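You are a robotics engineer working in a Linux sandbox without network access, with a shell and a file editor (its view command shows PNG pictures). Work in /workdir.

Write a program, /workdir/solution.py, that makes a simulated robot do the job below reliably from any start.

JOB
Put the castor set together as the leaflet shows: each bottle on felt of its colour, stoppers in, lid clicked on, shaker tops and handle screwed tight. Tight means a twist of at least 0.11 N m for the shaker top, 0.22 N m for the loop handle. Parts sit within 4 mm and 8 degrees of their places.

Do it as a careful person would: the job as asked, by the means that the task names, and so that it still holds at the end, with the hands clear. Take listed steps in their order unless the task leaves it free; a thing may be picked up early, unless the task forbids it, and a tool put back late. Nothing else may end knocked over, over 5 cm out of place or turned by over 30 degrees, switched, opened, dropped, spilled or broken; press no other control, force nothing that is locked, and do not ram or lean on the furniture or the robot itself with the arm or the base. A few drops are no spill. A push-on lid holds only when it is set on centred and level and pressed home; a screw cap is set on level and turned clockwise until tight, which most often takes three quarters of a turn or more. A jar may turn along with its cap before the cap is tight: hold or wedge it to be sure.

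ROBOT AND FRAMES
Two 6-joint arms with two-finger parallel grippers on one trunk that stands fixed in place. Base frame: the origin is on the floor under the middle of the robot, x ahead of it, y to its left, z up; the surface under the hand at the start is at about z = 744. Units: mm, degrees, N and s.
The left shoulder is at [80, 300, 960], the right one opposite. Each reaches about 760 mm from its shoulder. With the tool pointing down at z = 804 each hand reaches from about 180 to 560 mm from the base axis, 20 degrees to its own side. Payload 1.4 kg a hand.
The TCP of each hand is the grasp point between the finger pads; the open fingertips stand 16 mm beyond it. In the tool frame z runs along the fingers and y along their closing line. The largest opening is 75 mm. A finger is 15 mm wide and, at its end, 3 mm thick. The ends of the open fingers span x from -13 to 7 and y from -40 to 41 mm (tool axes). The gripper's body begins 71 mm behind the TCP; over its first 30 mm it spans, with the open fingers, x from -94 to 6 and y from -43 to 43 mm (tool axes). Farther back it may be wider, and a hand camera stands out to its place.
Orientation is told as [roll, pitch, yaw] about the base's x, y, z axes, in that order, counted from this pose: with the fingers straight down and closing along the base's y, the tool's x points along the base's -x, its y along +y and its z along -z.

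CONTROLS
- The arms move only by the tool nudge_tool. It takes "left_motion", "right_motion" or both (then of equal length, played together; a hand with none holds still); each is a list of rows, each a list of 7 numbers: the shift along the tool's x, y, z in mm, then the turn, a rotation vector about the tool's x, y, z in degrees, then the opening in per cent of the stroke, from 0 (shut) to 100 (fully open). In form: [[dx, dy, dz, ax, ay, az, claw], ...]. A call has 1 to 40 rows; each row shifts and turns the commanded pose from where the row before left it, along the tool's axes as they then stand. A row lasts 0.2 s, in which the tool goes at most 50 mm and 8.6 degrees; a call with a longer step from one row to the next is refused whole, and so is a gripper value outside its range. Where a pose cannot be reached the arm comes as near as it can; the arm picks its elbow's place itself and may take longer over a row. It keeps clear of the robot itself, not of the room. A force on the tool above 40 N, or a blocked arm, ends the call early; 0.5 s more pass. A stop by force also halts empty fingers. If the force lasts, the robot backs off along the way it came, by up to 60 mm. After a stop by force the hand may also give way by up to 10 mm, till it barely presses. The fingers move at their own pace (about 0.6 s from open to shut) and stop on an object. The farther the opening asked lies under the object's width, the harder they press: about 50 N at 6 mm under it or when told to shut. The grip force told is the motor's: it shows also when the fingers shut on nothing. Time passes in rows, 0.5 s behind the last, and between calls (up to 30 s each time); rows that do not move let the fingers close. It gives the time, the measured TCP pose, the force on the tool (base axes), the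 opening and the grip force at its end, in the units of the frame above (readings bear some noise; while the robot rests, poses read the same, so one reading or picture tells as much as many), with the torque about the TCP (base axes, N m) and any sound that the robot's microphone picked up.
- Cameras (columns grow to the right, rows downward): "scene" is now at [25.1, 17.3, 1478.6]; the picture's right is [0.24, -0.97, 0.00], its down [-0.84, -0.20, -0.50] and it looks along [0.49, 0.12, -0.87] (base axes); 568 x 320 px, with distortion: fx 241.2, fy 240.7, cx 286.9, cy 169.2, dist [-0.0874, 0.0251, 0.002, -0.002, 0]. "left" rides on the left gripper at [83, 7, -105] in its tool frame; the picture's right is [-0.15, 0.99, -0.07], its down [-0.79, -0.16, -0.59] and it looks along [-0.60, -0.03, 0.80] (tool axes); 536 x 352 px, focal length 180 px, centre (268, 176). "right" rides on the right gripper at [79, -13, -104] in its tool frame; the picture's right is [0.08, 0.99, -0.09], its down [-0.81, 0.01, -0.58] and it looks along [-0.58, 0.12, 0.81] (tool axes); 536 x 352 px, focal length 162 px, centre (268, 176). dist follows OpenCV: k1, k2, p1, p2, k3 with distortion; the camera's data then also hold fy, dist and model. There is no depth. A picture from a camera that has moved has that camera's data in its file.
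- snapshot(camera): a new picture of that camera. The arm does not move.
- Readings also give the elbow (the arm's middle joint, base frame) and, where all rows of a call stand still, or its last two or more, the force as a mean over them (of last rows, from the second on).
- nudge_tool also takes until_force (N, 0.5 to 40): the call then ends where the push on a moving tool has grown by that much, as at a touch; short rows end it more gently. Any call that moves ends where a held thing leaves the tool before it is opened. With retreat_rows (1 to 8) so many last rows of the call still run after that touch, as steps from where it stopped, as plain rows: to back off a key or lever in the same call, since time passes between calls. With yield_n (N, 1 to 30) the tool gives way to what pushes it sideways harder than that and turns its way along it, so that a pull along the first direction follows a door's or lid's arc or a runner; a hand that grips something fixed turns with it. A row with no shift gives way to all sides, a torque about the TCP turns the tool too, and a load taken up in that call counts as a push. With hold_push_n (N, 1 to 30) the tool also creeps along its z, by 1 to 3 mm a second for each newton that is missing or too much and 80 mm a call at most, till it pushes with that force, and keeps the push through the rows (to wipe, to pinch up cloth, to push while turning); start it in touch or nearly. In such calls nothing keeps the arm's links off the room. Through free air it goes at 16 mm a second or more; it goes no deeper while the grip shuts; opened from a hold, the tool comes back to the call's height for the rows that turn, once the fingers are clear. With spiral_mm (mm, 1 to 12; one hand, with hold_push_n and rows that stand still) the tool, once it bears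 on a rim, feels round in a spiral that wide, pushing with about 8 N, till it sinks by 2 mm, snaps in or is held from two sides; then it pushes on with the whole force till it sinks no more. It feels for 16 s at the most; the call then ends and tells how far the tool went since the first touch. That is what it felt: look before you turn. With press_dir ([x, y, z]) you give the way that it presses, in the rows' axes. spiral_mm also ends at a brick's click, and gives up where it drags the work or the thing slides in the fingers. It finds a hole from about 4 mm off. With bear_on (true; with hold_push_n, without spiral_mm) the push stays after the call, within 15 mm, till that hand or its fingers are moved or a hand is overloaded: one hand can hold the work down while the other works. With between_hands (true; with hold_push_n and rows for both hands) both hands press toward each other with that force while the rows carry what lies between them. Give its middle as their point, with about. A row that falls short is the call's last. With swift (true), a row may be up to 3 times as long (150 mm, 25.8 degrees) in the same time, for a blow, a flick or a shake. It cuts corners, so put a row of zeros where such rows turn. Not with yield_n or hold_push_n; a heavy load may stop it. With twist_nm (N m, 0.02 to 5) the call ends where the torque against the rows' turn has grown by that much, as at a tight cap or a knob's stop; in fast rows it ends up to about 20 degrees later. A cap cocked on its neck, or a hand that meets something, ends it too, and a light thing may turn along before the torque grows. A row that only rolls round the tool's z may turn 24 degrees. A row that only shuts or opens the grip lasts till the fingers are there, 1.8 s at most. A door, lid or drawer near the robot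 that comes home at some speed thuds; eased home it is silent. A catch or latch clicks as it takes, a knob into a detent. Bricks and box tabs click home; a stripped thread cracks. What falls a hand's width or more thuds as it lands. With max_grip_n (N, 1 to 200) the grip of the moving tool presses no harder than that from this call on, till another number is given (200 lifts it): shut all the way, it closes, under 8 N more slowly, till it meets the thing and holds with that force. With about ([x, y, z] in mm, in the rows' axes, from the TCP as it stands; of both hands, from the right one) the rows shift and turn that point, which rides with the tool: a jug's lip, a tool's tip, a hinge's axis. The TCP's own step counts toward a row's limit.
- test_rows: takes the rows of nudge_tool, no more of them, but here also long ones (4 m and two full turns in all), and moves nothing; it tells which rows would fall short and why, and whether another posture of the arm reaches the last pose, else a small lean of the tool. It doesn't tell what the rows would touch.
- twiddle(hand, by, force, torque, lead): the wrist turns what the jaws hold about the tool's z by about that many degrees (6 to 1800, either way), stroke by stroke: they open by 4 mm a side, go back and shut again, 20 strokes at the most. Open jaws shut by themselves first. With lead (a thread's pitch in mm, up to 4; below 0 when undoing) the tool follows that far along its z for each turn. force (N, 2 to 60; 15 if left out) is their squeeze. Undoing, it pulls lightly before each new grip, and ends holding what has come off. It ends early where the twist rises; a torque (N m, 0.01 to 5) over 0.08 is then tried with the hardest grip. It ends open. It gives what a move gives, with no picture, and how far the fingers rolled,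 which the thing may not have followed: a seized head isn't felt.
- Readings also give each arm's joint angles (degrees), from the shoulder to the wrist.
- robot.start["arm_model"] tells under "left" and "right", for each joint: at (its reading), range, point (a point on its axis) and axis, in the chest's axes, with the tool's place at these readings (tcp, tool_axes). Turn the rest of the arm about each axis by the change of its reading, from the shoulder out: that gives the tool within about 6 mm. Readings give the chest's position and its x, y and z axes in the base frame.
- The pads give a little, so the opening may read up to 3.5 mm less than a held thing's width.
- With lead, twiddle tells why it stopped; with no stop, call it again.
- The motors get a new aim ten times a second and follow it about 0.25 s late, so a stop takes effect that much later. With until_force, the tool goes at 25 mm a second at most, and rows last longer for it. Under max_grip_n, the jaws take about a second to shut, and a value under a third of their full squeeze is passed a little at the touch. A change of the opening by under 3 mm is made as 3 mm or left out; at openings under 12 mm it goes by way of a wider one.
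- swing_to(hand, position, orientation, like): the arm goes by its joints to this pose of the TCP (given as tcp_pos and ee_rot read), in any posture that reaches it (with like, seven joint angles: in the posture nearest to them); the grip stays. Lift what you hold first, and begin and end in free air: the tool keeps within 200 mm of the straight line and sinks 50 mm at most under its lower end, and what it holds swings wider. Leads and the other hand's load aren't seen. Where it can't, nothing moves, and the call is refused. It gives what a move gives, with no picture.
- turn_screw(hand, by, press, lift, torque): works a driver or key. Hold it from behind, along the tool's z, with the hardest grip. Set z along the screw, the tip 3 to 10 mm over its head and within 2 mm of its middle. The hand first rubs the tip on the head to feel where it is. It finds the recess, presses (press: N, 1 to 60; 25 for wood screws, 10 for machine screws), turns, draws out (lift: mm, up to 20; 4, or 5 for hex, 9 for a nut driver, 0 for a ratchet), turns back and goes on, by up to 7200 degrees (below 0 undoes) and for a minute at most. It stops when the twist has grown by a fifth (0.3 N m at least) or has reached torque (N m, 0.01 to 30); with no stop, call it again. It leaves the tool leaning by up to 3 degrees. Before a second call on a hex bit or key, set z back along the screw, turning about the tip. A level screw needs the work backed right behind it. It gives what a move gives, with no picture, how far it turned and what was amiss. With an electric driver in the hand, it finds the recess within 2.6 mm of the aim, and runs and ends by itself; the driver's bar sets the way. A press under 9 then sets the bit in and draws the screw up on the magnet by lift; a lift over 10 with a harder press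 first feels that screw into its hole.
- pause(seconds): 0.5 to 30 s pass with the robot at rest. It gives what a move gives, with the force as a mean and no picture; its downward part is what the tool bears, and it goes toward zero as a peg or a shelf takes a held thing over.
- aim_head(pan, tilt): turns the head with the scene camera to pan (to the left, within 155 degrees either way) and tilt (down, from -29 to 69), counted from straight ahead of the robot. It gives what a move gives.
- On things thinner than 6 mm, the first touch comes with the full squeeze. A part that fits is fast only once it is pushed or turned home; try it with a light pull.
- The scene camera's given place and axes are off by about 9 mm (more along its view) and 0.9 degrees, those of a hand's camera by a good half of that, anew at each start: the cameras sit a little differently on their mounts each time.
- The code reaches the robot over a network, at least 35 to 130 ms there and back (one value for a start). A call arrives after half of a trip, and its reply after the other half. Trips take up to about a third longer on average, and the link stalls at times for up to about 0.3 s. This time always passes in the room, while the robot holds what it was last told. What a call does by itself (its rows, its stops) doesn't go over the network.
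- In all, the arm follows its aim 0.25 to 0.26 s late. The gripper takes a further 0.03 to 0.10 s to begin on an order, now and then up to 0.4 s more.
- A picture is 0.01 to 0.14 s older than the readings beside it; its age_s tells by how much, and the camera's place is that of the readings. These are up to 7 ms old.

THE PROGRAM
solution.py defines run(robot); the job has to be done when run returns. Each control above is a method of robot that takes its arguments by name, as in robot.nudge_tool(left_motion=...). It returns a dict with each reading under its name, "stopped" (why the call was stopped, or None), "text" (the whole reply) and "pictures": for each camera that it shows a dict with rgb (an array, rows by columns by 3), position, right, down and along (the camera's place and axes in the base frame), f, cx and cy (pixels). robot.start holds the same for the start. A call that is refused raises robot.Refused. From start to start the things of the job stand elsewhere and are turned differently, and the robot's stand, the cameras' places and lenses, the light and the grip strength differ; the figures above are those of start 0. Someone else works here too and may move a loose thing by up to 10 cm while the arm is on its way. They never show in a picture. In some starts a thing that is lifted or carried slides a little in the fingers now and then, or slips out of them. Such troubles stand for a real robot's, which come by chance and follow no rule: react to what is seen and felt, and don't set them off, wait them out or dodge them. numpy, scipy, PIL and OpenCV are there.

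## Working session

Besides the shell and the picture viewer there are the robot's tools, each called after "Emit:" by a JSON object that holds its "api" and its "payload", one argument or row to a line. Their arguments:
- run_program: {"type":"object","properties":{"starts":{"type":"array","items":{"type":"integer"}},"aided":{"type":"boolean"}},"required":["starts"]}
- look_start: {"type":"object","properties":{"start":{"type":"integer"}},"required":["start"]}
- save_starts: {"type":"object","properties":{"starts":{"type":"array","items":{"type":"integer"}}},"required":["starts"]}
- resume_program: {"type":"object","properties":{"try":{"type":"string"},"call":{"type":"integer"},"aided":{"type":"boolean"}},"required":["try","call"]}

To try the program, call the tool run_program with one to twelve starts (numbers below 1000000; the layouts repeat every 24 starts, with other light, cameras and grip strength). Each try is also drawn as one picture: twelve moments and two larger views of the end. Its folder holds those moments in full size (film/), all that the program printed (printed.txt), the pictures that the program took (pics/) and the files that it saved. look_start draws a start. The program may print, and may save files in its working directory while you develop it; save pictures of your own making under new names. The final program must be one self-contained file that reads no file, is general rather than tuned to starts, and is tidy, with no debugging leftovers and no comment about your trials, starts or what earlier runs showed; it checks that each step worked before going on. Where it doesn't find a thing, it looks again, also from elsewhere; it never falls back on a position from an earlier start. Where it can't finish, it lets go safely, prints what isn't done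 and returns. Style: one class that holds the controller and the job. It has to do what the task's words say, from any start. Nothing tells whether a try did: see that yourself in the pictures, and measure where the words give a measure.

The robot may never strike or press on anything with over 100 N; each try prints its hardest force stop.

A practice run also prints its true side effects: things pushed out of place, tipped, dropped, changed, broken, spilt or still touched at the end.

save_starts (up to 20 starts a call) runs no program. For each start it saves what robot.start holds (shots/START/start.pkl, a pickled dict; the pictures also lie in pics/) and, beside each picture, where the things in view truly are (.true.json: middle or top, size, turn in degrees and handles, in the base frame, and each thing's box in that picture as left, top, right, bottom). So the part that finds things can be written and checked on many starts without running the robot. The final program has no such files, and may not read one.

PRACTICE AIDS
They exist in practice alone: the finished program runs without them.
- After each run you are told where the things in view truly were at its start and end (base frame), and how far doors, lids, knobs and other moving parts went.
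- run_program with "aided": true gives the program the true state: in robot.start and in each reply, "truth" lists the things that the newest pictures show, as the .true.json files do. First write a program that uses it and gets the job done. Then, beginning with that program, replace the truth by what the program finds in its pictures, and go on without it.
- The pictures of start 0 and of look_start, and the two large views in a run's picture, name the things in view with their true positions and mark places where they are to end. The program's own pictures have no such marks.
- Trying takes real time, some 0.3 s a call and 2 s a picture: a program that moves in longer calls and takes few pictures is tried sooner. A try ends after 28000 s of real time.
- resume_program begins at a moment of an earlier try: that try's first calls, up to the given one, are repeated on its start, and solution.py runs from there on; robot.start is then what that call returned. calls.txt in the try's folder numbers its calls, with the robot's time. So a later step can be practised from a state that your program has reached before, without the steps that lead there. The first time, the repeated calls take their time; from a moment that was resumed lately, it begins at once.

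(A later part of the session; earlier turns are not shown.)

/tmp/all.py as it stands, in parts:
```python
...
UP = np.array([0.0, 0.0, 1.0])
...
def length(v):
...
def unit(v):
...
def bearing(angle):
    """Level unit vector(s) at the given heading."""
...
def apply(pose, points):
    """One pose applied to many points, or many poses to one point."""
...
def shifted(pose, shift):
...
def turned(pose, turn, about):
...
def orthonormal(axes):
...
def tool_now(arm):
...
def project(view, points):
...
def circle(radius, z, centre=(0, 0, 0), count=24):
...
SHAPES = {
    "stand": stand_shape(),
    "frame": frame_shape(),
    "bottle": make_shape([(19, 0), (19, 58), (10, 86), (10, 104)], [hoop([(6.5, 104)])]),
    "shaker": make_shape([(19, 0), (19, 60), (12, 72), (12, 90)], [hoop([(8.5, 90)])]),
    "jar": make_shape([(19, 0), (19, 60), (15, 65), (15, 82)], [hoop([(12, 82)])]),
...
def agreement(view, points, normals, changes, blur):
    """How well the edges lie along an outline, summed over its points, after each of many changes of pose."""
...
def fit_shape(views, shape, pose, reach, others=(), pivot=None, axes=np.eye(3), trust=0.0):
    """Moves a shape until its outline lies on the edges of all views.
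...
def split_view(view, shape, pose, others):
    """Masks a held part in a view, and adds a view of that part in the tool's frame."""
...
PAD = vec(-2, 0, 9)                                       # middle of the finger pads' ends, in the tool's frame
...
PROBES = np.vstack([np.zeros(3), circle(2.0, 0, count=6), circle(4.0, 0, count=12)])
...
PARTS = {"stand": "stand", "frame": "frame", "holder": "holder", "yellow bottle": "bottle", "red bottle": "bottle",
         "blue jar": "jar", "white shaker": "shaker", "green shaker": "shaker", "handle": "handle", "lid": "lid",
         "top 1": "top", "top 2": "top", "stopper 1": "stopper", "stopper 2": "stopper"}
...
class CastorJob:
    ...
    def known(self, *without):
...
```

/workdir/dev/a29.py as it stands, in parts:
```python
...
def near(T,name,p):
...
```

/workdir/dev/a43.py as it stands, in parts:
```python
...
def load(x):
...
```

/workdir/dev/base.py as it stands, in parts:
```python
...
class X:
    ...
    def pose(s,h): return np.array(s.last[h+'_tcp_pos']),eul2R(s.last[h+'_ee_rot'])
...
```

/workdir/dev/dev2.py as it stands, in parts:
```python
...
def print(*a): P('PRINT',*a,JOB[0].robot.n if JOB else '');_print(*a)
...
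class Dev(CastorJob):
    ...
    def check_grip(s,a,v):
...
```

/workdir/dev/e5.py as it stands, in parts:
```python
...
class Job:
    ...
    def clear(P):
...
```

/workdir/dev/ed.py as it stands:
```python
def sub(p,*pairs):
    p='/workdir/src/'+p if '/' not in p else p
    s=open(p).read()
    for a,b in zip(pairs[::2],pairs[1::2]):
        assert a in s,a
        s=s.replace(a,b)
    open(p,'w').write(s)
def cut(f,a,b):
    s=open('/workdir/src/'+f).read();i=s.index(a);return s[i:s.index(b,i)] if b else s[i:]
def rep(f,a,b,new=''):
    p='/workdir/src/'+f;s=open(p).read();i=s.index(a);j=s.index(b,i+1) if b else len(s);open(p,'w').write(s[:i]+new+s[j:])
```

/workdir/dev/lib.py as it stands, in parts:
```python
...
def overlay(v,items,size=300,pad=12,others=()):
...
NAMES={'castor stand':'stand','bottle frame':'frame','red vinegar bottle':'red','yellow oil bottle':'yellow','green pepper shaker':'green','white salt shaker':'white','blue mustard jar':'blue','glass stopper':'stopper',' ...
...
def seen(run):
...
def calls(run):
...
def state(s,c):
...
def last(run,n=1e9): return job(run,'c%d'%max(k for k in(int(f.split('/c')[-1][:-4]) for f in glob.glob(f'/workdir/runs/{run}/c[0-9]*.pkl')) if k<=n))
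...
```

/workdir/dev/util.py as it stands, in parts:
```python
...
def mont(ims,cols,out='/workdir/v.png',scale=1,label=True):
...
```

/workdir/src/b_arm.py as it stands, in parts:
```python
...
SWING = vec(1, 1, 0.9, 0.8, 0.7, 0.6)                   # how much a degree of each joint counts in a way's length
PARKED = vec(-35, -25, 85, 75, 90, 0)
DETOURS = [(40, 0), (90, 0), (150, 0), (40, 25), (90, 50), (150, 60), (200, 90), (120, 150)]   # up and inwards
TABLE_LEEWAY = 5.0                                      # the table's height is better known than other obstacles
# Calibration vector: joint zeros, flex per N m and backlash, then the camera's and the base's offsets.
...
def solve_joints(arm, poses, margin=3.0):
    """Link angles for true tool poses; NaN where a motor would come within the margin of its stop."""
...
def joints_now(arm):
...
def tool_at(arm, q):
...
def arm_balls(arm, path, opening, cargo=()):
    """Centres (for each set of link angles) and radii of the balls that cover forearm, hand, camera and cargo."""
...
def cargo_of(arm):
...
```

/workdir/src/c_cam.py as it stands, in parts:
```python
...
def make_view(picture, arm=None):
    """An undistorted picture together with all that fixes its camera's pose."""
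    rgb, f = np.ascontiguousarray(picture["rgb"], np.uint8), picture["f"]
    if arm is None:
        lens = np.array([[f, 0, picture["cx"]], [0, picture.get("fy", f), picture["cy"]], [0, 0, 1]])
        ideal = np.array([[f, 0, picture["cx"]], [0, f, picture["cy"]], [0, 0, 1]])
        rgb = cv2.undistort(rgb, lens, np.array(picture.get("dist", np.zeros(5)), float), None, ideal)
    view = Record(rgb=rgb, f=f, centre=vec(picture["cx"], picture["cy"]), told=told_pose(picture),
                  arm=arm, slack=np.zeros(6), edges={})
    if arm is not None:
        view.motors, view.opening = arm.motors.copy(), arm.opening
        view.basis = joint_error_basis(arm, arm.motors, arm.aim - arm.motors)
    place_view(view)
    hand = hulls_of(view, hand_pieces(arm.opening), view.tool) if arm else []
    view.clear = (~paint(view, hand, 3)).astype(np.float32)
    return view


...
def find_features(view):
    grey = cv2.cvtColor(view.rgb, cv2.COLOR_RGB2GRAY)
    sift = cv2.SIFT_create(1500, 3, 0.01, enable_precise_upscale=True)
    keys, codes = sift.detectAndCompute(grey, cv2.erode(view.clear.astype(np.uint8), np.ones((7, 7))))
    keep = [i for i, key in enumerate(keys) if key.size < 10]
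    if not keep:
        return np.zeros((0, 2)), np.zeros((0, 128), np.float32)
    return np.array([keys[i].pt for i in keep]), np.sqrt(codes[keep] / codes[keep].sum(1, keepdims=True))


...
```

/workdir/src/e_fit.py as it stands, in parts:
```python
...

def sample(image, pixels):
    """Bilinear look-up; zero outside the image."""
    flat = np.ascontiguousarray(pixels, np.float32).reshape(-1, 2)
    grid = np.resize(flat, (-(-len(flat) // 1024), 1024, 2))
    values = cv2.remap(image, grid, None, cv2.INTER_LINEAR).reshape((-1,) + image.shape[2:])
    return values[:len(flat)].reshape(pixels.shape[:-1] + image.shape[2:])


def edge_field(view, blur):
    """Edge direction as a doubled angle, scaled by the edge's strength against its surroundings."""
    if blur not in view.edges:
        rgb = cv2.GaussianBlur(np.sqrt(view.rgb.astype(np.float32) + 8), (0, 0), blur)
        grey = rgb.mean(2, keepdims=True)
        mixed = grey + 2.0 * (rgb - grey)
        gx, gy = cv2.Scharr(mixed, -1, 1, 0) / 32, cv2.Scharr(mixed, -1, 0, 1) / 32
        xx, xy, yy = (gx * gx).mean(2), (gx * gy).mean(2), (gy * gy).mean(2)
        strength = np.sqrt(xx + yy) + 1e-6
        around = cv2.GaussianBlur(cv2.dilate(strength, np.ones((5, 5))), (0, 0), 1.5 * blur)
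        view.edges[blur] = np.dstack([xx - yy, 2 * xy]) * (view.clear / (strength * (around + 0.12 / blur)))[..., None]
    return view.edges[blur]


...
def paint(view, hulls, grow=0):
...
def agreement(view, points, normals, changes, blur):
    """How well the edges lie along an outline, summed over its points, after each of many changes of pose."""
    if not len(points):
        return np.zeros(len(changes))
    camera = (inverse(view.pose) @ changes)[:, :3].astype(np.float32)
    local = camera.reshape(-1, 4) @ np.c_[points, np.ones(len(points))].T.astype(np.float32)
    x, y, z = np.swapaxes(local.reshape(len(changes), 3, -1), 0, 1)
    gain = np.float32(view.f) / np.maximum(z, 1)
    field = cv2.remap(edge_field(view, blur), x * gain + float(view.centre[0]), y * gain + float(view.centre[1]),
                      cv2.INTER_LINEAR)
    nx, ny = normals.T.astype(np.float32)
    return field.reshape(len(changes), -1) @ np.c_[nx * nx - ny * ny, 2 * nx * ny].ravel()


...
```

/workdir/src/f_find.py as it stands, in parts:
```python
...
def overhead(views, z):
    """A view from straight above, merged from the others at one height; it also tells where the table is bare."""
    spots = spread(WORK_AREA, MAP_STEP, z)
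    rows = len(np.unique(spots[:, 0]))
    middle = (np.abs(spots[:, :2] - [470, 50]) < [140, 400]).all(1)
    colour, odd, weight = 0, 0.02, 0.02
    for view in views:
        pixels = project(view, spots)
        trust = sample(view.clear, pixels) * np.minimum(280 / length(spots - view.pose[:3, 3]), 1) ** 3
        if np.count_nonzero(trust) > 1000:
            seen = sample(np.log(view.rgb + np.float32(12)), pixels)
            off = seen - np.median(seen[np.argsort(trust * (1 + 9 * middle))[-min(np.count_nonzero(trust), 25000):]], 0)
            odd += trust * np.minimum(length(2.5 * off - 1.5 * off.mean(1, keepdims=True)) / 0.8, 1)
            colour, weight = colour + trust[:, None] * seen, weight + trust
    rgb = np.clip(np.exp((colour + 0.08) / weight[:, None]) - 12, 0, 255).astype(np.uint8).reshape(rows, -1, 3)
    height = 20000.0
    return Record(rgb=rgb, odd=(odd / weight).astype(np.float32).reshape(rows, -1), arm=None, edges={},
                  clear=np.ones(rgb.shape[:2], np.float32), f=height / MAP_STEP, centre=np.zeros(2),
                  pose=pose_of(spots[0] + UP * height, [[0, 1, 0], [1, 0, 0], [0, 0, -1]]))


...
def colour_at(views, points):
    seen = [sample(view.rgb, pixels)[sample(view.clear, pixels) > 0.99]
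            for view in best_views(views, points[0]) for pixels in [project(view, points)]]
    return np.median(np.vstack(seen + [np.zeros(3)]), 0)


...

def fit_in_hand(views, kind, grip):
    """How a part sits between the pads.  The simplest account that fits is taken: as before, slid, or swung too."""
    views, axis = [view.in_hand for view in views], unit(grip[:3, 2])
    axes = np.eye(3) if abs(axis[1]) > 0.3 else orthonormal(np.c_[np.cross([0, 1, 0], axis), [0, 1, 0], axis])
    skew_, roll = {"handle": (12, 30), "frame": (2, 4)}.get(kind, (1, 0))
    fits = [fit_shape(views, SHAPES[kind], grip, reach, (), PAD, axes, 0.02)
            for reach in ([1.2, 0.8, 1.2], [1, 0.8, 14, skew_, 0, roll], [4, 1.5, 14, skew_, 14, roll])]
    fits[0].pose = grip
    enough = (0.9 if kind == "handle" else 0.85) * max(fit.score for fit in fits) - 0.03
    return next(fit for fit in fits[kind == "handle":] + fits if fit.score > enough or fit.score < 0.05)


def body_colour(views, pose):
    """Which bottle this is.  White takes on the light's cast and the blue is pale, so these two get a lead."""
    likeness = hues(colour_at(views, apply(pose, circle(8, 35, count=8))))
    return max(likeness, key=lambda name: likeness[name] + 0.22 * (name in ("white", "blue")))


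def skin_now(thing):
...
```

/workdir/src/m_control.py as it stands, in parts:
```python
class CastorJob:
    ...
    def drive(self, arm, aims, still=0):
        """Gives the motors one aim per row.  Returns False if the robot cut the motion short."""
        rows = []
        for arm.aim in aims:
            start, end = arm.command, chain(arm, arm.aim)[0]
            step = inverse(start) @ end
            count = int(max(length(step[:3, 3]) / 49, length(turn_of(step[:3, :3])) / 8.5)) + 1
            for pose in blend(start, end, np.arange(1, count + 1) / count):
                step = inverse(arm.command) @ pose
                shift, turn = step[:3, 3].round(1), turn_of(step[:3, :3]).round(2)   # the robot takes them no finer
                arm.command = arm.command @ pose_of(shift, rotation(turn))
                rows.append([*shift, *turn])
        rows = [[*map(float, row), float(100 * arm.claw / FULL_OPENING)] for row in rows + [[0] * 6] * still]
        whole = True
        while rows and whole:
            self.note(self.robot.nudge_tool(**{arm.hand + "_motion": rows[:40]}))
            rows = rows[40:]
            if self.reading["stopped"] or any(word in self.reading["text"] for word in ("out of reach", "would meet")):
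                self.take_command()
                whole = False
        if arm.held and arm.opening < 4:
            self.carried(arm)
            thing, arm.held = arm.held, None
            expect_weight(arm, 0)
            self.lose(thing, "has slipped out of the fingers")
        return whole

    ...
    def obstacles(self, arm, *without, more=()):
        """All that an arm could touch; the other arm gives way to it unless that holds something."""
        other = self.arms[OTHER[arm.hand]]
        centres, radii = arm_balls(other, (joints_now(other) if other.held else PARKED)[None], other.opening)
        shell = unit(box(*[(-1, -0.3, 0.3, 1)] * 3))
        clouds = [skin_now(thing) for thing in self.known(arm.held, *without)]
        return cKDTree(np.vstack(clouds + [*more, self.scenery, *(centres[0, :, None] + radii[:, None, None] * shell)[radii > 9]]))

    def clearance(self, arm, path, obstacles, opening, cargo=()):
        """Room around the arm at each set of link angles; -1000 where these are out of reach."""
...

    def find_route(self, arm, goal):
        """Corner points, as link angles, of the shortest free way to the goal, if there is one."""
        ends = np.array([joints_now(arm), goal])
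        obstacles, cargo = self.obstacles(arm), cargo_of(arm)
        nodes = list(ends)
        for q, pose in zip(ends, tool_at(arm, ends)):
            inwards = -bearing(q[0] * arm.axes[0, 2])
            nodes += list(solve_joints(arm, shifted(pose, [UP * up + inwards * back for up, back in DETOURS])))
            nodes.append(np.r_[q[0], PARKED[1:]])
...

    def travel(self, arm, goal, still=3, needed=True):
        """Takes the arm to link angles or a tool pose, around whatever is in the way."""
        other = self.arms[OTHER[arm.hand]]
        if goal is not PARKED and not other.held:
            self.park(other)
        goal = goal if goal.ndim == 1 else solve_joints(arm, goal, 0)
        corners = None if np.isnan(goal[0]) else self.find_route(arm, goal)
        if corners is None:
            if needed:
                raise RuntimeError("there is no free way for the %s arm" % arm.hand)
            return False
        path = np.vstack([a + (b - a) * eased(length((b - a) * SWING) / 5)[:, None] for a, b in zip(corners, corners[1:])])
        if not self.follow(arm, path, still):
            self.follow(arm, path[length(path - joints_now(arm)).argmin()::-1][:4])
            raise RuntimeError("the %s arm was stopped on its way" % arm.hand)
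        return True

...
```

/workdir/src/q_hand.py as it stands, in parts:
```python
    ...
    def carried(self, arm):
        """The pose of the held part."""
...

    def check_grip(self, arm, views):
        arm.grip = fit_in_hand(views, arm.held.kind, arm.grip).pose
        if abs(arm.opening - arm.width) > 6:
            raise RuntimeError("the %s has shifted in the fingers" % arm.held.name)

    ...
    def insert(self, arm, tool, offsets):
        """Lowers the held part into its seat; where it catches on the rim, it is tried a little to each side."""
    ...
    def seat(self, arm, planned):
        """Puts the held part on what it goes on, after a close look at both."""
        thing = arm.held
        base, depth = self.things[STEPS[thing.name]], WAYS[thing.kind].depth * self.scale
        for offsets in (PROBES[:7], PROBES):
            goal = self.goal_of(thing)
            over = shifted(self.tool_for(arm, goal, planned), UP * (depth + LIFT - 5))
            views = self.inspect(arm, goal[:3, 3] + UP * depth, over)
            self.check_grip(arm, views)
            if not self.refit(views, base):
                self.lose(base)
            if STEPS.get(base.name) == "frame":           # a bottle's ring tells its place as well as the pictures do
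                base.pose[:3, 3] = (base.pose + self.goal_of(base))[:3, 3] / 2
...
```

View /workdir/v.png

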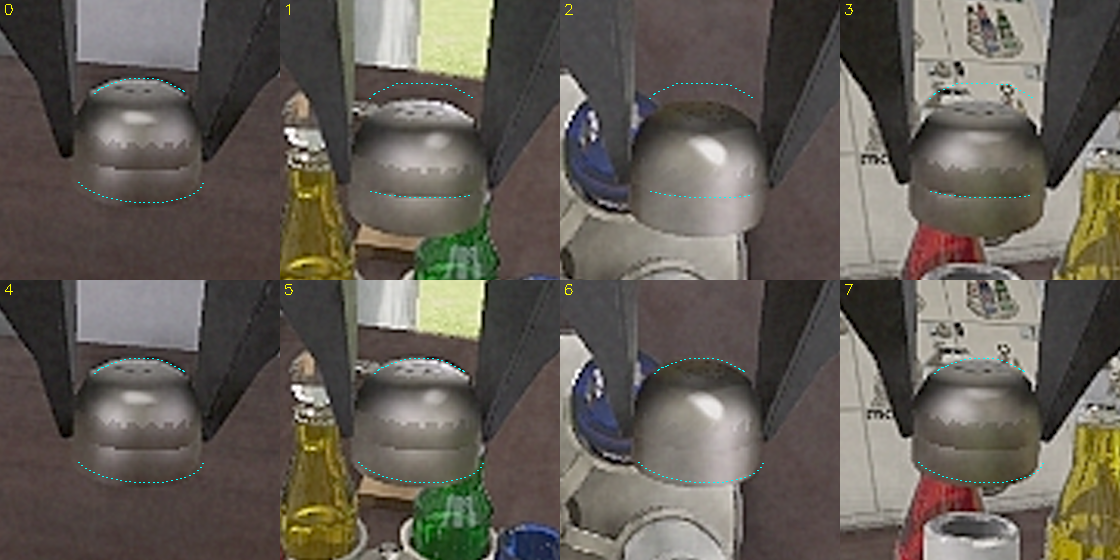

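```bash
cd /workdir/dev && export OPENBLAS_NUM_THREADS=1 && cat > b6.py <<'E'
from lib import *
for run in sys.argv[1:]:
    C=calls(run);s=last(run,200);seg=None;print(run)
    for n,c in C.items():
        if n>1600: break
        if c.k!='nudge_tool' or not c.arms: continue
        h=list(c.kw)[0].split('_')[0];a=s.arms[h]
        free=c.arms[h]['claw']==0 and c.r[h+'_grip_width']>4 and 'carry' in c.st and ('travel' in c.st or 'take' in c.st)
        if free:
            state(s,c);T=tool_now(a);p=apply(T,PAD)
            x=min([x for x in c.truth if x['name'] in NAMES and (seg is None or x['name']==seg[0])],key=lambda x:length(p-x['centre']))
            loc=apply(inverse(T),x['centre'])
            if seg is None: seg=[x['name'],n,loc,[]]
            else: seg[3].append('%s/%d'%(','.join('%.0f'%v for v in loc-seg[2]),x['tilt']))
        elif seg: 
            m=max([abs(int(v)) for e in seg[3] for v in e.split('/')[0].split(',')]+[0])
            if m>=3 or seg[3] and int(seg[3][-1].split('/')[1])>2: print(' ',NAMES[seg[0]],seg[1],*seg[3])
            seg=None
E
python3 b6.py 034_start{2,5,9,16,18}; grep -h MOVED ../runs/034_start{2,5,9,18}/log.txt ../runs/032*/log.txt | cut -c1-120
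```

```text
034_start2
  blue 256 0,-1,1/1 -0,0,0/20 1,2,3/19 -1,1,-1/20 1,0,-1/1
  top 482 0,-0,-0/0 0,2,-1/5 -0,1,-1/64 -0,1,-1/11
034_start5
  frame 127 1,-1,1/1 -3,-0,3/21 -2,3,2/40 -1,3,2/0
  yellow 168 -0,-0,0/1 -0,0,-3/39 -1,0,-3/40 -0,1,-0/20 1,0,0/0
  red 215 1,0,-0/1 0,-1,-0/10 0,-1,0/30
  red 244 -0,0,0/0 1,0,0/10 1,2,1/30
  red 271 1,-0,0/0 5,0,3/10 4,0,4/30
  red 299 -1,1,0/0 0,1,-0/10 4,2,-2/27
  red 345 0,-0,-0/0 2,0,-1/10 1,0,0/31
  red 371 0,0,0/1 2,0,-1/10 1,1,0/30
  red 400 -0,1,1/0 1,1,0/10 1,2,-0/31
  red 429 -0,-0,-0/1 1,0,-1/10 1,-0,1/31
  white 500 0,-0,0/0 -1,1,1/31 1,1,4/30 -1,-1,3/30 1,-1,3/0
  green 543 0,1,1/1 -1,-0,-2/50 1,2,1/30 1,3,0/31 1,2,-1/1
  stopper 591 -0,-0,-1/1 4,-5,-4/35 -2,-0,2/15 -2,1,2/15 -2,0,2/1
  stopper 634 -0,-0,-0/3 -3,2,2/20 -2,1,2/20 -3,2,2/2
  top 699 -1,-1,-0/0 -2,-1,3/30 -2,-1,4/10 -2,-1,3/0
  top 816 0,-0,0/0 -1,-1,3/38 1,-2,2/6 1,-1,3/10
  lid 994 0,-1,0/0 -1,-1,3/40 -2,1,3/59 -0,1,4/1
  handle 1032 9,-1,6/82 11,5,9/88
  handle 1057 0,0,-1/93 -1,1,-1/9 -1,3,-1/9 -1,0,-2/1
034_start9
  frame 155 1,-2,1/0 0,-0,1/11 3,-2,-2/30 3,-2,-2/30 1,-2,1/0
  stopper 416 -0,0,0/3 -1,-0,2/17 -2,1,3/17 -3,-0,4/1
  top 537 0,0,-0/1 1,1,0/30 3,-0,-1/30 0,-1,0/0
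  top 745 0,1,1/1 -0,3,1/31 0,1,0/30 -2,1,1/1
  handle 1012 -0,0,0/91 11,-2,0/10 7,-2,-3/10 6,-1,-1/10 6,-1,-1/10 6,-2,-1/1
034_start16
  yellow 170 0,0,0/0 -0,1,1/20 -0,1,1/20 4,-3,2/39 1,-1,-0/40 -0,-0,-0/0
  blue 258 -0,0,1/0 -0,-2,2/30 1,-1,4/29 -0,-1,1/30 -1,-1,1/0
  white 296 0,-0,0/0 -1,0,2/40 2,-4,3/19 1,0,1/20 -1,0,1/0
  handle 832 3,-0,4/85 2,1,5/87 2,1,5/87 4,-1,5/86 3,2,5/6
  handle 950 -1,1,1/94 -2,2,-0/8
  handle 1217 -1,0,-0/91 1,-0,-1/1 1,-1,-1/21 1,-2,-1/5
034_start18
  frame 128 0,1,-0/0 -0,2,1/10 4,3,0/30 1,1,-0/0
  red 204 -1,1,0/1 -1,3,3/20 -1,3,3/0 -1,2,2/0
  blue 243 0,-0,1/0 -0,2,3/50 4,-3,7/10 1,-1,0/9 1,1,1/1
  green 326 0,-0,1/1 2,2,-0/85 3,1,-0/85 -1,-0,1/6 -1,0,-0/0
  top 462 0,0,-1/0 -3,3,2/49 -2,1,1/7 -3,2,1/3
  top 653 -0,-0,-1/0 -2,1,1/10 2,2,-1/10 -1,0,0/7
  lid 817 -1,0,-0/0 -2,0,2/10 -3,4,2/10 -2,2,1/0
  handle 856 0,0,-0/92 -0,-1,-0/100 -2,-4,1/20 -1,-4,2/0
MOVED [-3.3  0.2 -2.5] [ 0. 11. -0.] 484 29.5 e-t [3.8 1.2 5. ] t1 y-149
MOVED [ 7.7 -0.4  8.6] [ 0. 13. -0.] 490 29.5 e-t [ 6.1 -2.6 -6.1] t11 y177
MOVED [-0.7  0.3 -0.1] [-8. -0. -0.] 5279 19.5 e-t [1.7 1.5 0.9] t100 y46
MOVED [-0.3  0.3  0.2] [ 4. -0.  0.] 5285 19.5 e-t [ 0.2 -0.7  0.1] t0 y154
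MOVED [-0.   1.8  3.4] [-1.  0.  0.] 5693 19.8 e-t [-0.   1.7 -4.5] t1 y16
MOVED [-4.1  0.5  4. ] [ 0. -3. -0.] 464 31.3 e-t [3.1 0.1 0.1] t1 y71
MOVED [-3.7  1.   4.2] [-0. -6.  0.] 600 22.1 e-t [2.2 2.8 0. ] t1 y-14
MOVED [25.5  3.3 12.2] [ 2. 14. -9.] 1034 50.0 e-t [2.5 3.2 2.5] t82 y-29
MOVED [1.1 1.6 0.6] [-4.  0. -1.] 1059 21.4 e-t [ 0.6 -0.2 -0.4] t93 y47
MOVED [-0.4  0.2 -0.4] [-3. -0. -1.] 1065 21.4 e-t [ 0.5  0.9 -0.1] t1 y124
MOVED [ 0.4  0.  -1.9] [ 0.  0. -0.] 539 31.1 e-t [-0.8  2.1  5.5] t1 y-38
MOVED [-0.2  0.2 -0.7] [-6. -0. -4.] 1014 20.5 e-t [-0.4  1.3  5.1] t91 y-32
MOVED [-0.1  0.5  0.3] [ 2. -0.  2.] 1022 20.5 e-t [-1.7  0.3  3.7] t1 y133
MOVED [ 0.2  0.4 -0.1] [ 0. -0.  2.] 130 22.9 e-t [-1.6  6.8  0. ] t0 y2
MOVED [ 0.1  0.1 -2.2] [ 0. -7. -0.] 655 31.6 e-t [-2.5  0.7  0.5] t0 y76
MOVED [ 0.1 -0.1 -0.5] [-2.  0. -1.] 858 20.5 e-t [-2.3  1.2 -0.7] t92 y-7
MOVED [ 0.2 -0.2  0. ] [-2.  0. -1.] 864 20.4 e-t [-2.9  0.3 -1.7] t0 y104
MOVED [-0.2 -0.9 -0.2] [-3. -0. -3.] 1002 18.4 e-t [ 2.4 -1.7 -0.1] t92 y-30
MOVED [-0.2  1.   0.1] [ 2. -0.  2.] 1009 18.2 e-t [-1.3 -0.2 -0.5] t1 y119
MOVED [-4.3  1.2  1.5] [-0. -1.  0.] 175 21.9 e-t [ 1.4 -2.3  0.3] t1 y-132
MOVED [17.5 -1.9  3.1] [ 0. 12.  3.] 944 50.8 e-t [-1.2 -5.4  1.2] t83 y-159
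MOVED [-0.  -0.2  0.1] [-6.  0. -5.] 969 21.6 e-t [-2.6 -1.5  0.6] t92 y135
MOVED [-0.   0.3  0.5] [ 2. -0.  2.] 976 21.6 e-t [ 0.5 -2.  -2. ] t1 y83
MOVED [-1.7  0.8  1.2] [-0. -9.  0.] 840 32.3 e-t [0.5 0.5 2.3] t1 y27
MOVED [ 0.6  0.2 -1.3] [-0. -0.  0.] 520 30.8 e-t [-1.3  2.1  6. ] t1 y28
```

```bash
cd /workdir/dev && export OPENBLAS_NUM_THREADS=1 && cat > b7.py <<'E'
from lib import *
out=[]
for run in ['034_start%d'%k for k in(2,5,9,16,18)]+['032_start%d'%k for k in(3,5,9,15)]:
    V=seen(run);groups=[]
    for n,v in V.items():
        if n>1600: break
        if v.held:
            if groups and groups[-1][-1] is prev: groups[-1].append(v)
            else: groups.append([v])
        prev=v
    for g in groups:
        kind=PARTS[g[0].held];grip=g[0].grip
        if kind=='handle' or len(g)<4: continue
        W=[]
        for v in g[:4]:
            oth=[Record(shape=SHAPES[PARTS[k]],pose=p) for k,p in v.poses.items() if p is not None and k!=v.held and length(p[:2,3]-v.tool[:2,3])<190]
            split_view(v,SHAPES[kind],v.tool@grip,oth);w=v.in_hand;W.append(Record(in_hand=Record(rgb=w.rgb,pose=w.pose,clear=w.clear.astype(np.uint8),f=w.f,centre=w.centre,edges={},arm=True)))
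        out.append((run,g[0].n,kind,grip,W))
pickle.dump(out,open('held.pkl','wb'));print(len(out))
E
python3 b7.py; cat > b8.py <<'E'
from lib import *
D=pickle.load(open('held.pkl','rb'));R={}
for run,n,kind,grip,W in D:
    for w in W: w.in_hand.clear=w.in_hand.clear.astype(np.float32)
    views=[w.in_hand for w in W[1:]];row=[]
    for name,g in (('true',grip),('dz5',shifted(grip,unit(grip[:3,2])*5)),('dx4',shifted(grip,np.cross([0,1,0],unit(grip[:3,2]))*4)),('sw8',turned(grip,[0,8,0],PAD))):
        axis=unit(g[:3,2]);axes=orthonormal(np.c_[np.cross([0,1,0],axis),[0,1,0],axis])
        f=[fit_shape(views,SHAPES[kind],g,r,(),PAD,axes,0.02) for r in([1.2,.8,1.2],[4,1.5,14,1,14,0])]
        row+=[f[0].score/f[1].score]
    R.setdefault(kind,[]).append(row+[f[1].score])
    for v in views: v.edges={}
for k,r in R.items():
    r=np.array(r);print(k,len(r),'true sorted',np.sort(r[:,0])[:6],'\n   moved pct(10,50,90)',np.percentile(r[:,1:],[10,50,90],axis=0).T.ravel())
E
time python3 b8.py
```

```text
93
frame 9 true sorted [0.88 0.97 0.98 0.99 0.99 0.99] 
   moved pct(10,50,90) [0.31 0.35 0.49 0.62 0.7  0.85 0.39 0.43 0.51 0.38 0.45 0.49]
bottle 17 true sorted [0.74 0.85 0.91 0.92 0.92 0.93] 
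   moved pct(10,50,90) [0.59 0.68 0.76 0.88 0.93 0.98 0.5  0.59 0.68 0.47 0.55 0.58]
jar 9 true sorted [0.79 0.85 0.86 0.87 0.91 0.94] 
   moved pct(10,50,90) [0.51 0.54 0.72 0.85 0.97 0.98 0.46 0.52 0.54 0.48 0.56 0.62]
shaker 18 true sorted [0.85 0.85 0.88 0.89 0.9  0.92] 
   moved pct(10,50,90) [0.49 0.64 0.75 0.77 0.88 0.98 0.48 0.57 0.65 0.5  0.54 0.64]
stopper 18 true sorted [0.58 0.71 0.78 0.79 0.81 0.81] 
   moved pct(10,50,90) [0.26 0.45 0.66 0.68 0.91 0.97 0.44 0.54 0.83 0.27 0.33 0.39]
top 16 true sorted [0.88 0.88 0.88 0.9  0.92 0.94] 
   moved pct(10,50,90) [0.   0.13 0.33 0.58 0.77 0.9  0.55 0.76 0.9  0.43 0.49 0.58]
lid 6 true sorted [0.9  0.95 0.96 0.98 0.99 1.  ] 
   moved pct(10,50,90) [0.02 0.09 0.39 0.76 0.86 0.92 0.68 0.76 0.86 0.33 0.38 0.4 ]
real	0m58.317s
user	0m58.946s
sys	0m2.644s
```

```bash
cd /workdir && ls runs/034_start9 | grep -v '^c[0-9]' | tr '\n' ' '; ls runs/034_start9/film runs/034_start9/pics | head -24 | tr '\n' ' '; cat runs/034_start9/printed.txt; cd dev; cat > b9.py <<'E'
from lib import *
import collections
for run in sys.argv[1:]:
    C=calls(run);T=collections.defaultdict(lambda:np.zeros(4));prev=None;t=0
    for n,c in C.items():
        if n>1500: break
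        st=[x for x in c.st if x in('survey','take','seat','review','screw','push_home','check_set','search','insert')];key=(st[-1] if st else 'other')+('/snap' if c.k=='snapshot' else '')
        tt=c.r.get('time_s',t);T[key]+=[1,c.t1-c.t0,c.t0-prev.t1 if prev else 0,tt-t];prev=c;t=tt
    print(run,'n, call s, between s, sim s')
    for k,v in T.items(): print('  ',k,v.round())
E
python3 b9.py 034_start9
```

```text
calls.pkl calls.txt film film.png log.txt pics printed.txt solution.py sv.pkl views.pkl runs/034_start9/film: 00_0s.png 01_53s.png 02_132s.png 03_211s.png 04_394s.png 05_615s.png 06_953s.png 07_1175s.png 08_1450s.png 09_1797s.png 10_2343s.png 11_2860s.png  runs/034_start9/pics: 000_left.json 000_left.png 000_right.json 000_right.png 000_scene.json 000_scene.png 004_left.json 004_left.png 006_left.json Trying again: the top 1 is not where it was.
Trying again: the hand does not get to the top 2.
The castor set is assembled.
034_start9 n, call s, between s, sim s
   survey [ 59. 118.  25. 221.]
   survey/snap [56. 33.  0.  0.]
   take [128. 275. 336. 490.]
   take/snap [55. 26.  0.  0.]
   other [16. 31.  7. 37.]
   review/snap [26. 13.  1.  0.]
   review [13. 34.  2. 64.]
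   seat [ 78. 381.  48. 347.]
   seat/snap [36. 20.  0.  0.]
   insert [306. 600.  14. 416.]
   search [ 6. 13.  1. 27.]
   search/snap [5. 2. 0. 0.]
   screw [ 620. 1671.   71. 1225.]
   check_set [ 6. 18.  1. 33.]
   check_set/snap [5. 2. 0. 0.]
```

```bash
cd /workdir/dev && export OPENBLAS_NUM_THREADS=1 && cp -r ../src /tmp/src_034 && cat a43.py; grep -h -B1 -A1 LOST ../runs/034_start{9,18}/log.txt ../runs/032_start{3,5,9,15}/log.txt | cut -c1-150 | head -60
```

```text
from lib import *
def check(s,k):
    out=[]
    for t in s.things.values():
        if t.pose is None: out.append('NONE '+t.name);continue
        m=middle_of(t.kind,t.pose);d=min(length(m[:2]-x['centre'][:2]) for x in truth(k) if NAMES.get(x['name'])==t.name.split()[0])
        if d>12: out.append('OFF %s %d'%(t.name,d))
    return out
def load(x):
    return (job(x,'sv'),int(x.split('start')[1])) if '_' in x else (sv(int(x)),int(x))
if __name__=='__main__':
  for x in sys.argv[1:]:
    s,k=load(x);n=[]
    s.things={n:Record(name=n,kind=c,shape=SHAPES[c],pose=None,done=False) for n,c in PARTS.items()}
    def tour(*a): raise StopIteration
    s.tour=tour;t0=time.time()
    try: s.take_stock()
    except StopIteration: pass
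    print(x,round(time.time()-t0),check(s,k),flush=True)
TRUTH off shaker top 86 [305.  -1. 753.] 0 call 514
LOST 514 top 1 3 [ 0.7 -0.6 -0.5] 31 0 e-t [79.3 34.2  5.1] t0 y-39
PRINT Trying again: the top 1 is not where it was. 514
--
  fit 525 stand 5 [-1.3 -0.4  0.2  0.   0.   0.7] 47 0 e-t [-1.6  1.2  4.3] t0 y-99
LOST 525 top 1 5 [-3.6  5.8 -0.9] 4 0 e-t [75.1 40.6  4.6] t0 y-39
LOST 525 top 1 5 [ 2.3 -5.6  2.6] 8 0 e-t [211.8 123.4 110.2] t0 y-39
FOUND top 1 e-t [-0.7  1.4  5.2] t0 y-39 525
--
  thread 75 e-t [ 1.5 -2.9  1.1] t0 y35
LOST 700 top 2 2 [-3.  -7.5  4. ] 32 32 e-t [-2.1 -9.2  0.5] t0 y35
PRINT Trying again: the top 2 is not where it was. 700
--
  fit 210 stand 5 [-1.3 -0.9 -0.2  0.   0.  -0.4] 53 0 e-t [ 0.3 -1.3  1.3] t0 y173
LOST 210 frame 5 [-3.8 -2.9 -0.7  0.   0.  -0.1] 3 0 e-t [  5.5 -12.7 174. ] t0 y-113
LOST 210 frame 5 [ 1.7 -6.6 -1.   0.   0.   1.9] 14 0 e-t [232.  178.1  48.1] t0 y-113
FOUND frame e-t [ 7.3 -3.9  1. ] t0 y-113 210
--
 plan left 40 40 21.3 cost 4.1 4.4
LOST 297 yellow bottle 3 [ 0.1 -8.  -0.9] 13 5 e-t [-223.3  -98.9    1.3] t0 y180
PRINT Trying again: the yellow bottle is not where it was. 297
--
  fit 307 stand 5 [-0.2  0.3 -0.6  0.   0.  -0.1] 46 0 e-t [0.8 0.1 1.1] t0 y173
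LOST 307 yellow bottle 5 [ 7.2 -9.6 -0. ] 12 0 e-t [-216.3 -100.5    2.2] t0 y180
LOST 307 yellow bottle 5 [-1.3 -6.4 -1.1] 5 0 e-t [  56.4 -186.8   18.2] t0 y180
  fit 340 stand 21 [ 0.9 -0.4 -0.6  0.   0.  -0.2] 39 0 e-t [ 1.8 -0.4  0.5] t0 y173
LOST 340 yellow bottle 21 [ 0.6 -7.6  0.1] 6 0 e-t [-222.8  -98.4    2.4] t0 y180
LOST 340 yellow bottle 21 [ 5.5 -5.5  0.7] 1 0 e-t [  63.2 -185.9   20.1] t0 y180
FOUND yellow bottle e-t [1.  1.3 2.3] t0 y180 340
--
  press 135 [0.3 0.8 1.9] -2,4,2.0:1 -3,6,-2.2:4 -3,5,-2.3:6 -2,4,-2.4:9 21.4
LOST 141 stopper 2 2 [-2.   7.6 -0.7] 30 31 e-t [1.  1.6 4.3] t0 y-96
PRINT Trying again: the stopper 2 is not where it was. 141
--
  fit 152 stand 5 [-1.9 -0.8 -0.   0.   0.  -0. ] 43 0 e-t [-2.9  0.7  4.7] t0 y-99
LOST 152 stopper 2 5 [-4.4  7.1  0.7] 33 0 e-t [-1.4  1.1  5.6] t0 y-96
LOST 152 stopper 2 5 [ 2.3 -3.9  0.5] 5 0 e-t [-89.4  66.7 112.9] t0 y-15
FOUND stopper 2 e-t [-1.4  1.1  5.7] t0 y-96 152
--
  press 930 [-0.2  0.1 -0.2] 1,-0,8.9:5 1,-1,9.0:8 1,-1,9.0:12 1,-2,9.0:15 2,-2,10.1:17 1,-1,8.5:21 1,-1,9.1:20 1,-2,7.7:23 0,-3,6.2:24 0,-3,5.4:22 0,
LOST 937 lid 2 [2.4 2.5 3. ] 17 24 e-t [ 4.1 -3.8 -1.3] t26 y-36
PRINT Trying again: the lid is not where it was. 937
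--
  fit 1398 lid 5 [-1.8 -0.7  0.9] 38 0 e-t [ 0.4  1.5 -0.8] t0 y-52
LOST 1398 handle 5 [ 0.9 -2.5 -2.   0.   0.  -0.3] 23 0 e-t [-0.1 -1.3 -1.2] t0 y-150
PRINT The castor set is assembled. 1399
```

```bash
cd /workdir/dev && export OPENBLAS_NUM_THREADS=1 && cat > b10.py <<'E'
from lib import *
D=pickle.load(open('held.pkl','rb'));Z=np.arange(-3,17,1.);R=[];ims=[]
for run,n,kind,grip,W in D:
    if kind!='top': continue
    for w in W: w.in_hand.clear=w.in_hand.clear.astype(np.float32)
    views=[w.in_hand for w in W];g=fit_shape(views,SHAPES[kind],grip,[1.5,.8,1.5]).pose;row=[]
    for z in Z:
        P=apply(g,circle(15.6,z,count=48));c=apply(g,UP*z);v=views[0];near=unit(P-c)@unit(v.pose[:3,3]-c)>.4
        px=project(v,P);N=unit(np.gradient(px,axis=0))[:,::-1]*[1,-1]
        row.append(np.mean([agreement(v,P[near],N[near],np.eye(4)[None],.75)[0]/near.sum() for v in views]))
    R.append(row);ims.append(overlay(views[3],[(SHAPES[kind],g)],200,10))
print(Z);print(np.percentile(R,[20,50,80],axis=0));mont(ims[:12],6)
E
python3 b10.py
```

```text
[-3. -2. -1.  0.  1.  2.  3.  4.  5.  6.  7.  8.  9. 10. 11. 12. 13. 14. 15. 16.]
[[-0.01  0.11  0.35  0.4   0.19  0.04  0.01  0.   -0.02 -0.02  0.01 -0.02 -0.06 -0.06 -0.03  0.06  0.14  0.2   0.09 -0.05]
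 [ 0.03  0.17  0.4   0.46  0.24  0.09  0.04  0.06  0.03  0.05  0.03  0.01 -0.03 -0.03  0.03  0.11  0.22  0.28  0.22  0.16]
 [ 0.09  0.23  0.45  0.56  0.38  0.16  0.1   0.07  0.08  0.13  0.11  0.07  0.    0.02  0.08  0.16  0.27  0.32  0.27  0.21]]
```

View /workdir/v.png

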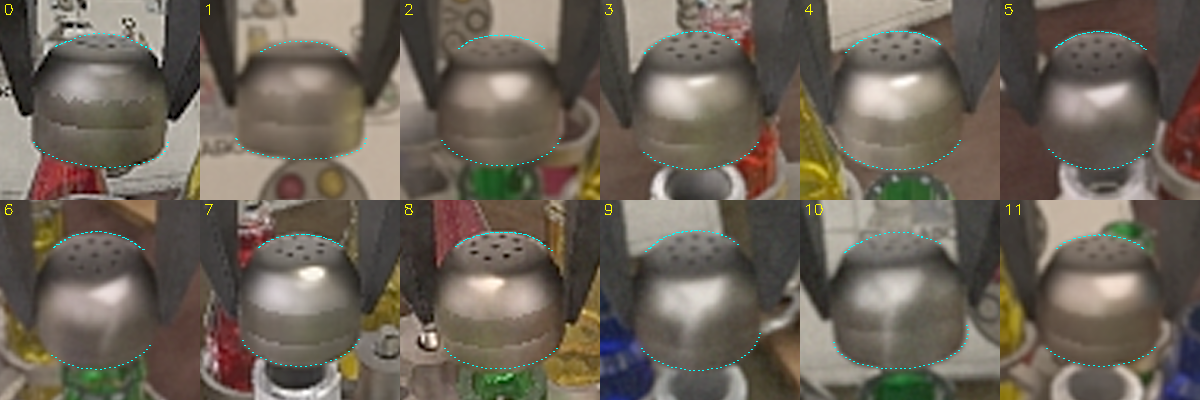

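```bash
cd /workdir/dev && export OPENBLAS_NUM_THREADS=1 && python3 - <<'E'
from ed import *
# ---- routes
sub('b_arm.py','''DETOURS = [(40, 0), (90, 0), (150, 0), (40, 25), (90, 50), (150, 60), (200, 90), (120, 150)]   # up and inwards
''','''DETOURS = np.c_[[40, 90, 150, 40, 90, 150, 200, 120], [0, 0, 0, 25, 50, 60, 90, 150], np.zeros(8)]   # up, in, aside
''')
rep('m_control.py','    def find_route','    def travel','''    def waypoints(self, arm, q, more):
        """Link angles above and beside a given set, through which a way may lead; some more are drawn at random."""
        inwards = -bearing(q[0] * arm.axes[0, 2])
        shifts = np.vstack([DETOURS, self.random.uniform([10, -40, -90], [190, 130, 90], (more, 3))])
        nodes = solve_joints(arm, shifted(tool_at(arm, q), shifts @ [UP, inwards, np.cross(UP, inwards)]))
        return np.vstack([nodes[~np.isnan(nodes[:, 0])], np.r_[q[0], PARKED[1:]]])

    def find_route(self, arm, goal, more, caution):
        """Corner points, as link angles, of the shortest free way to the goal, if there is one."""
        ends, opening = np.array([joints_now(arm), goal]), arm.opening if arm.held else arm.claw
        obstacles, cargo = self.obstacles(arm), cargo_of(arm)
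        nodes = np.vstack([self.waypoints(arm, q, more) for q in ends])
        nodes = np.vstack([ends, nodes[self.clearance(arm, nodes, obstacles, opening, cargo) > 10 * caution]])
        tips = tool_at(arm, ends)[:, :3, 3]
        room = np.minimum(self.clearance(arm, ends, obstacles, opening, cargo), 14 * caution)
        cost = length((nodes[:, None] - nodes) * SWING) + 3
        floor, risk, checked = self.floor(arm), 0.4 if len(self.known()) == len(PARTS) else 2, set()
        while len(checked) < 300:
            before, route = dijkstra(cost, indices=0, return_predecessors=True)[1], [1]
            if before[1] < 0:
                break
            while route[0]:
                route.insert(0, before[route[0]])
            if checked >= set(zip(route, route[1:])):
                return nodes[route]
            leg = min(set(zip(route, route[1:])) - checked)
            checked.add(leg)
            path = np.linspace(*nodes[list(leg)], int(cost[leg] / 1.7) + 2)
            way = tool_at(arm, path)[:, :3, 3]
            needed = (room - 2 + 0.3 * caution * np.maximum(length(way[:, None] - tips) - 25, 0)).min(1)
            centres, radii = arm_balls(arm, path[1:], opening, cargo)
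            # Loose things may have been moved, so ways that pass over all of them are preferred.
            cost[leg] += risk * length(np.diff(way[:, :2], axis=0))[(centres[..., 2] - radii).min(1) < floor].sum()
            if (self.clearance(arm, path, obstacles, opening, cargo) < np.minimum(needed, 28 * caution)).any():
                cost[leg] = cost[leg[::-1]] = np.inf
        return None

''')
sub('m_control.py','''        corners = None if np.isnan(goal[0]) else self.find_route(arm, goal)
''','''        routes = (self.find_route(arm, goal, *effort) for effort in ((0, 1), (24, 0.7), (24, 0.3)) if not np.isnan(goal[0]))
        corners = next((route for route in routes if route is not None), None)
''','''        clouds = [skin_now(thing) for thing in self.known(arm.held, *without)]
''','''        clouds = [skin_now(thing) for thing in self.known(arm.held, *without)]
        clouds += [apply(thing.last_pose, thing.shape.skin) for thing in self.lost()]
''','''            self.carried(arm)
            thing, arm.held = arm.held, None
''','''            self.carried(arm)[2, 3] = self.table
            thing, arm.held = arm.held, None
''')
# ---- memory
sub('c_cam.py','''    view.clear = (~paint(view, hand, 3)).astype(np.float32)
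''','''    view.clear = np.uint8(~paint(view, hand, 3))
''','cv2.erode(view.clear.astype(np.uint8), np.ones((7, 7)))','cv2.erode(view.clear, np.ones((7, 7)))')
sub('e_fit.py','''        view.edges[blur] = np.dstack([xx - yy, 2 * xy]) * (view.clear / (strength * (around + 0.12 / blur)))[..., None]
''','''        gain = EDGE_UNIT * view.clear / (strength * (around + 0.12 / blur))
        view.edges[blur] = np.int16(np.dstack([xx - yy, 2 * xy]) * gain[..., None])
''','''    return field.reshape(len(changes), -1) @ np.c_[nx * nx - ny * ny, 2 * nx * ny].ravel()
''','''    return np.float32(field).reshape(len(changes), -1) @ np.c_[nx * nx - ny * ny, 2 * nx * ny].ravel() / EDGE_UNIT
''','''def sample(image''','''EDGE_UNIT = 8192.0                                        # a full edge, in the whole numbers in which edges are kept


def sample(image''','sample(view.clear, pixels) > 0.99','sample(view.clear, pixels) > 0')
sub('f_find.py','sample(view.clear, pixels) > 0.99','sample(view.clear, pixels) > 0','clear=np.ones(rgb.shape[:2], np.float32)','clear=np.ones(rgb.shape[:2], np.uint8)')
# ---- in-hand
rep('f_find.py','def fit_in_hand','def body_colour','''def fit_in_hand(views, kind, grip, doubted):
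    """How a part sits between the pads.  The simplest account that fits is taken: as before, slid, or swung too."""
    views, axis = [view.in_hand for view in views], unit(grip[:3, 2])
    axes = np.eye(3) if abs(axis[1]) > 0.3 else orthonormal(np.c_[np.cross([0, 1, 0], axis), [0, 1, 0], axis])
    lean, roll = {"handle": (12, 30), "frame": (2, 4)}.get(kind, (1, 0))
    fits = [fit_shape(views, SHAPES[kind], grip, reach, (), PAD, axes, 0.02)
            for reach in ([1.2, 0.8, 1.2], [1, 0.8, 14, lean, 0, roll], [4, 1.5, 14, lean, 14, roll])]
    fits[0].pose = grip
    enough = (0.9 if doubted or kind in ("handle", "frame") else 0.72) * max(fit.score for fit in fits) - 0.03
    return next(fit for fit in fits[kind == "handle":] + fits if fit.score > enough or fit.score < 0.05)


''')
sub('q_hand.py','''    def check_grip(self, arm, views):
        arm.grip = fit_in_hand(views, arm.held.kind, arm.grip).pose
''','''    def check_grip(self, arm, views, doubted=False):
        arm.grip = fit_in_hand(views, arm.held.kind, arm.grip, doubted).pose
''','self.check_grip(arm, views)\n','self.check_grip(arm, views, offsets is PROBES)\n')
E
grep -n "def check_grip" -A2 dev2.py | cut -c1-100; for k in 033_start4 033_start16; do /usr/bin/time -f %MKB python3 a43.py $k; done 2>&1
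```

```text
31:    def check_grip(s,a,v):
32-        g=a.grip;super().check_grip(a,v);P('  held' if g is a.grip else 'MOVED %s %s'%((a.grip-g)
33-    def plan_carry(s,t,g,*a):
bash: line 500: /usr/bin/time: No such file or directory
bash: line 500: /usr/bin/time: No such file or directory
```

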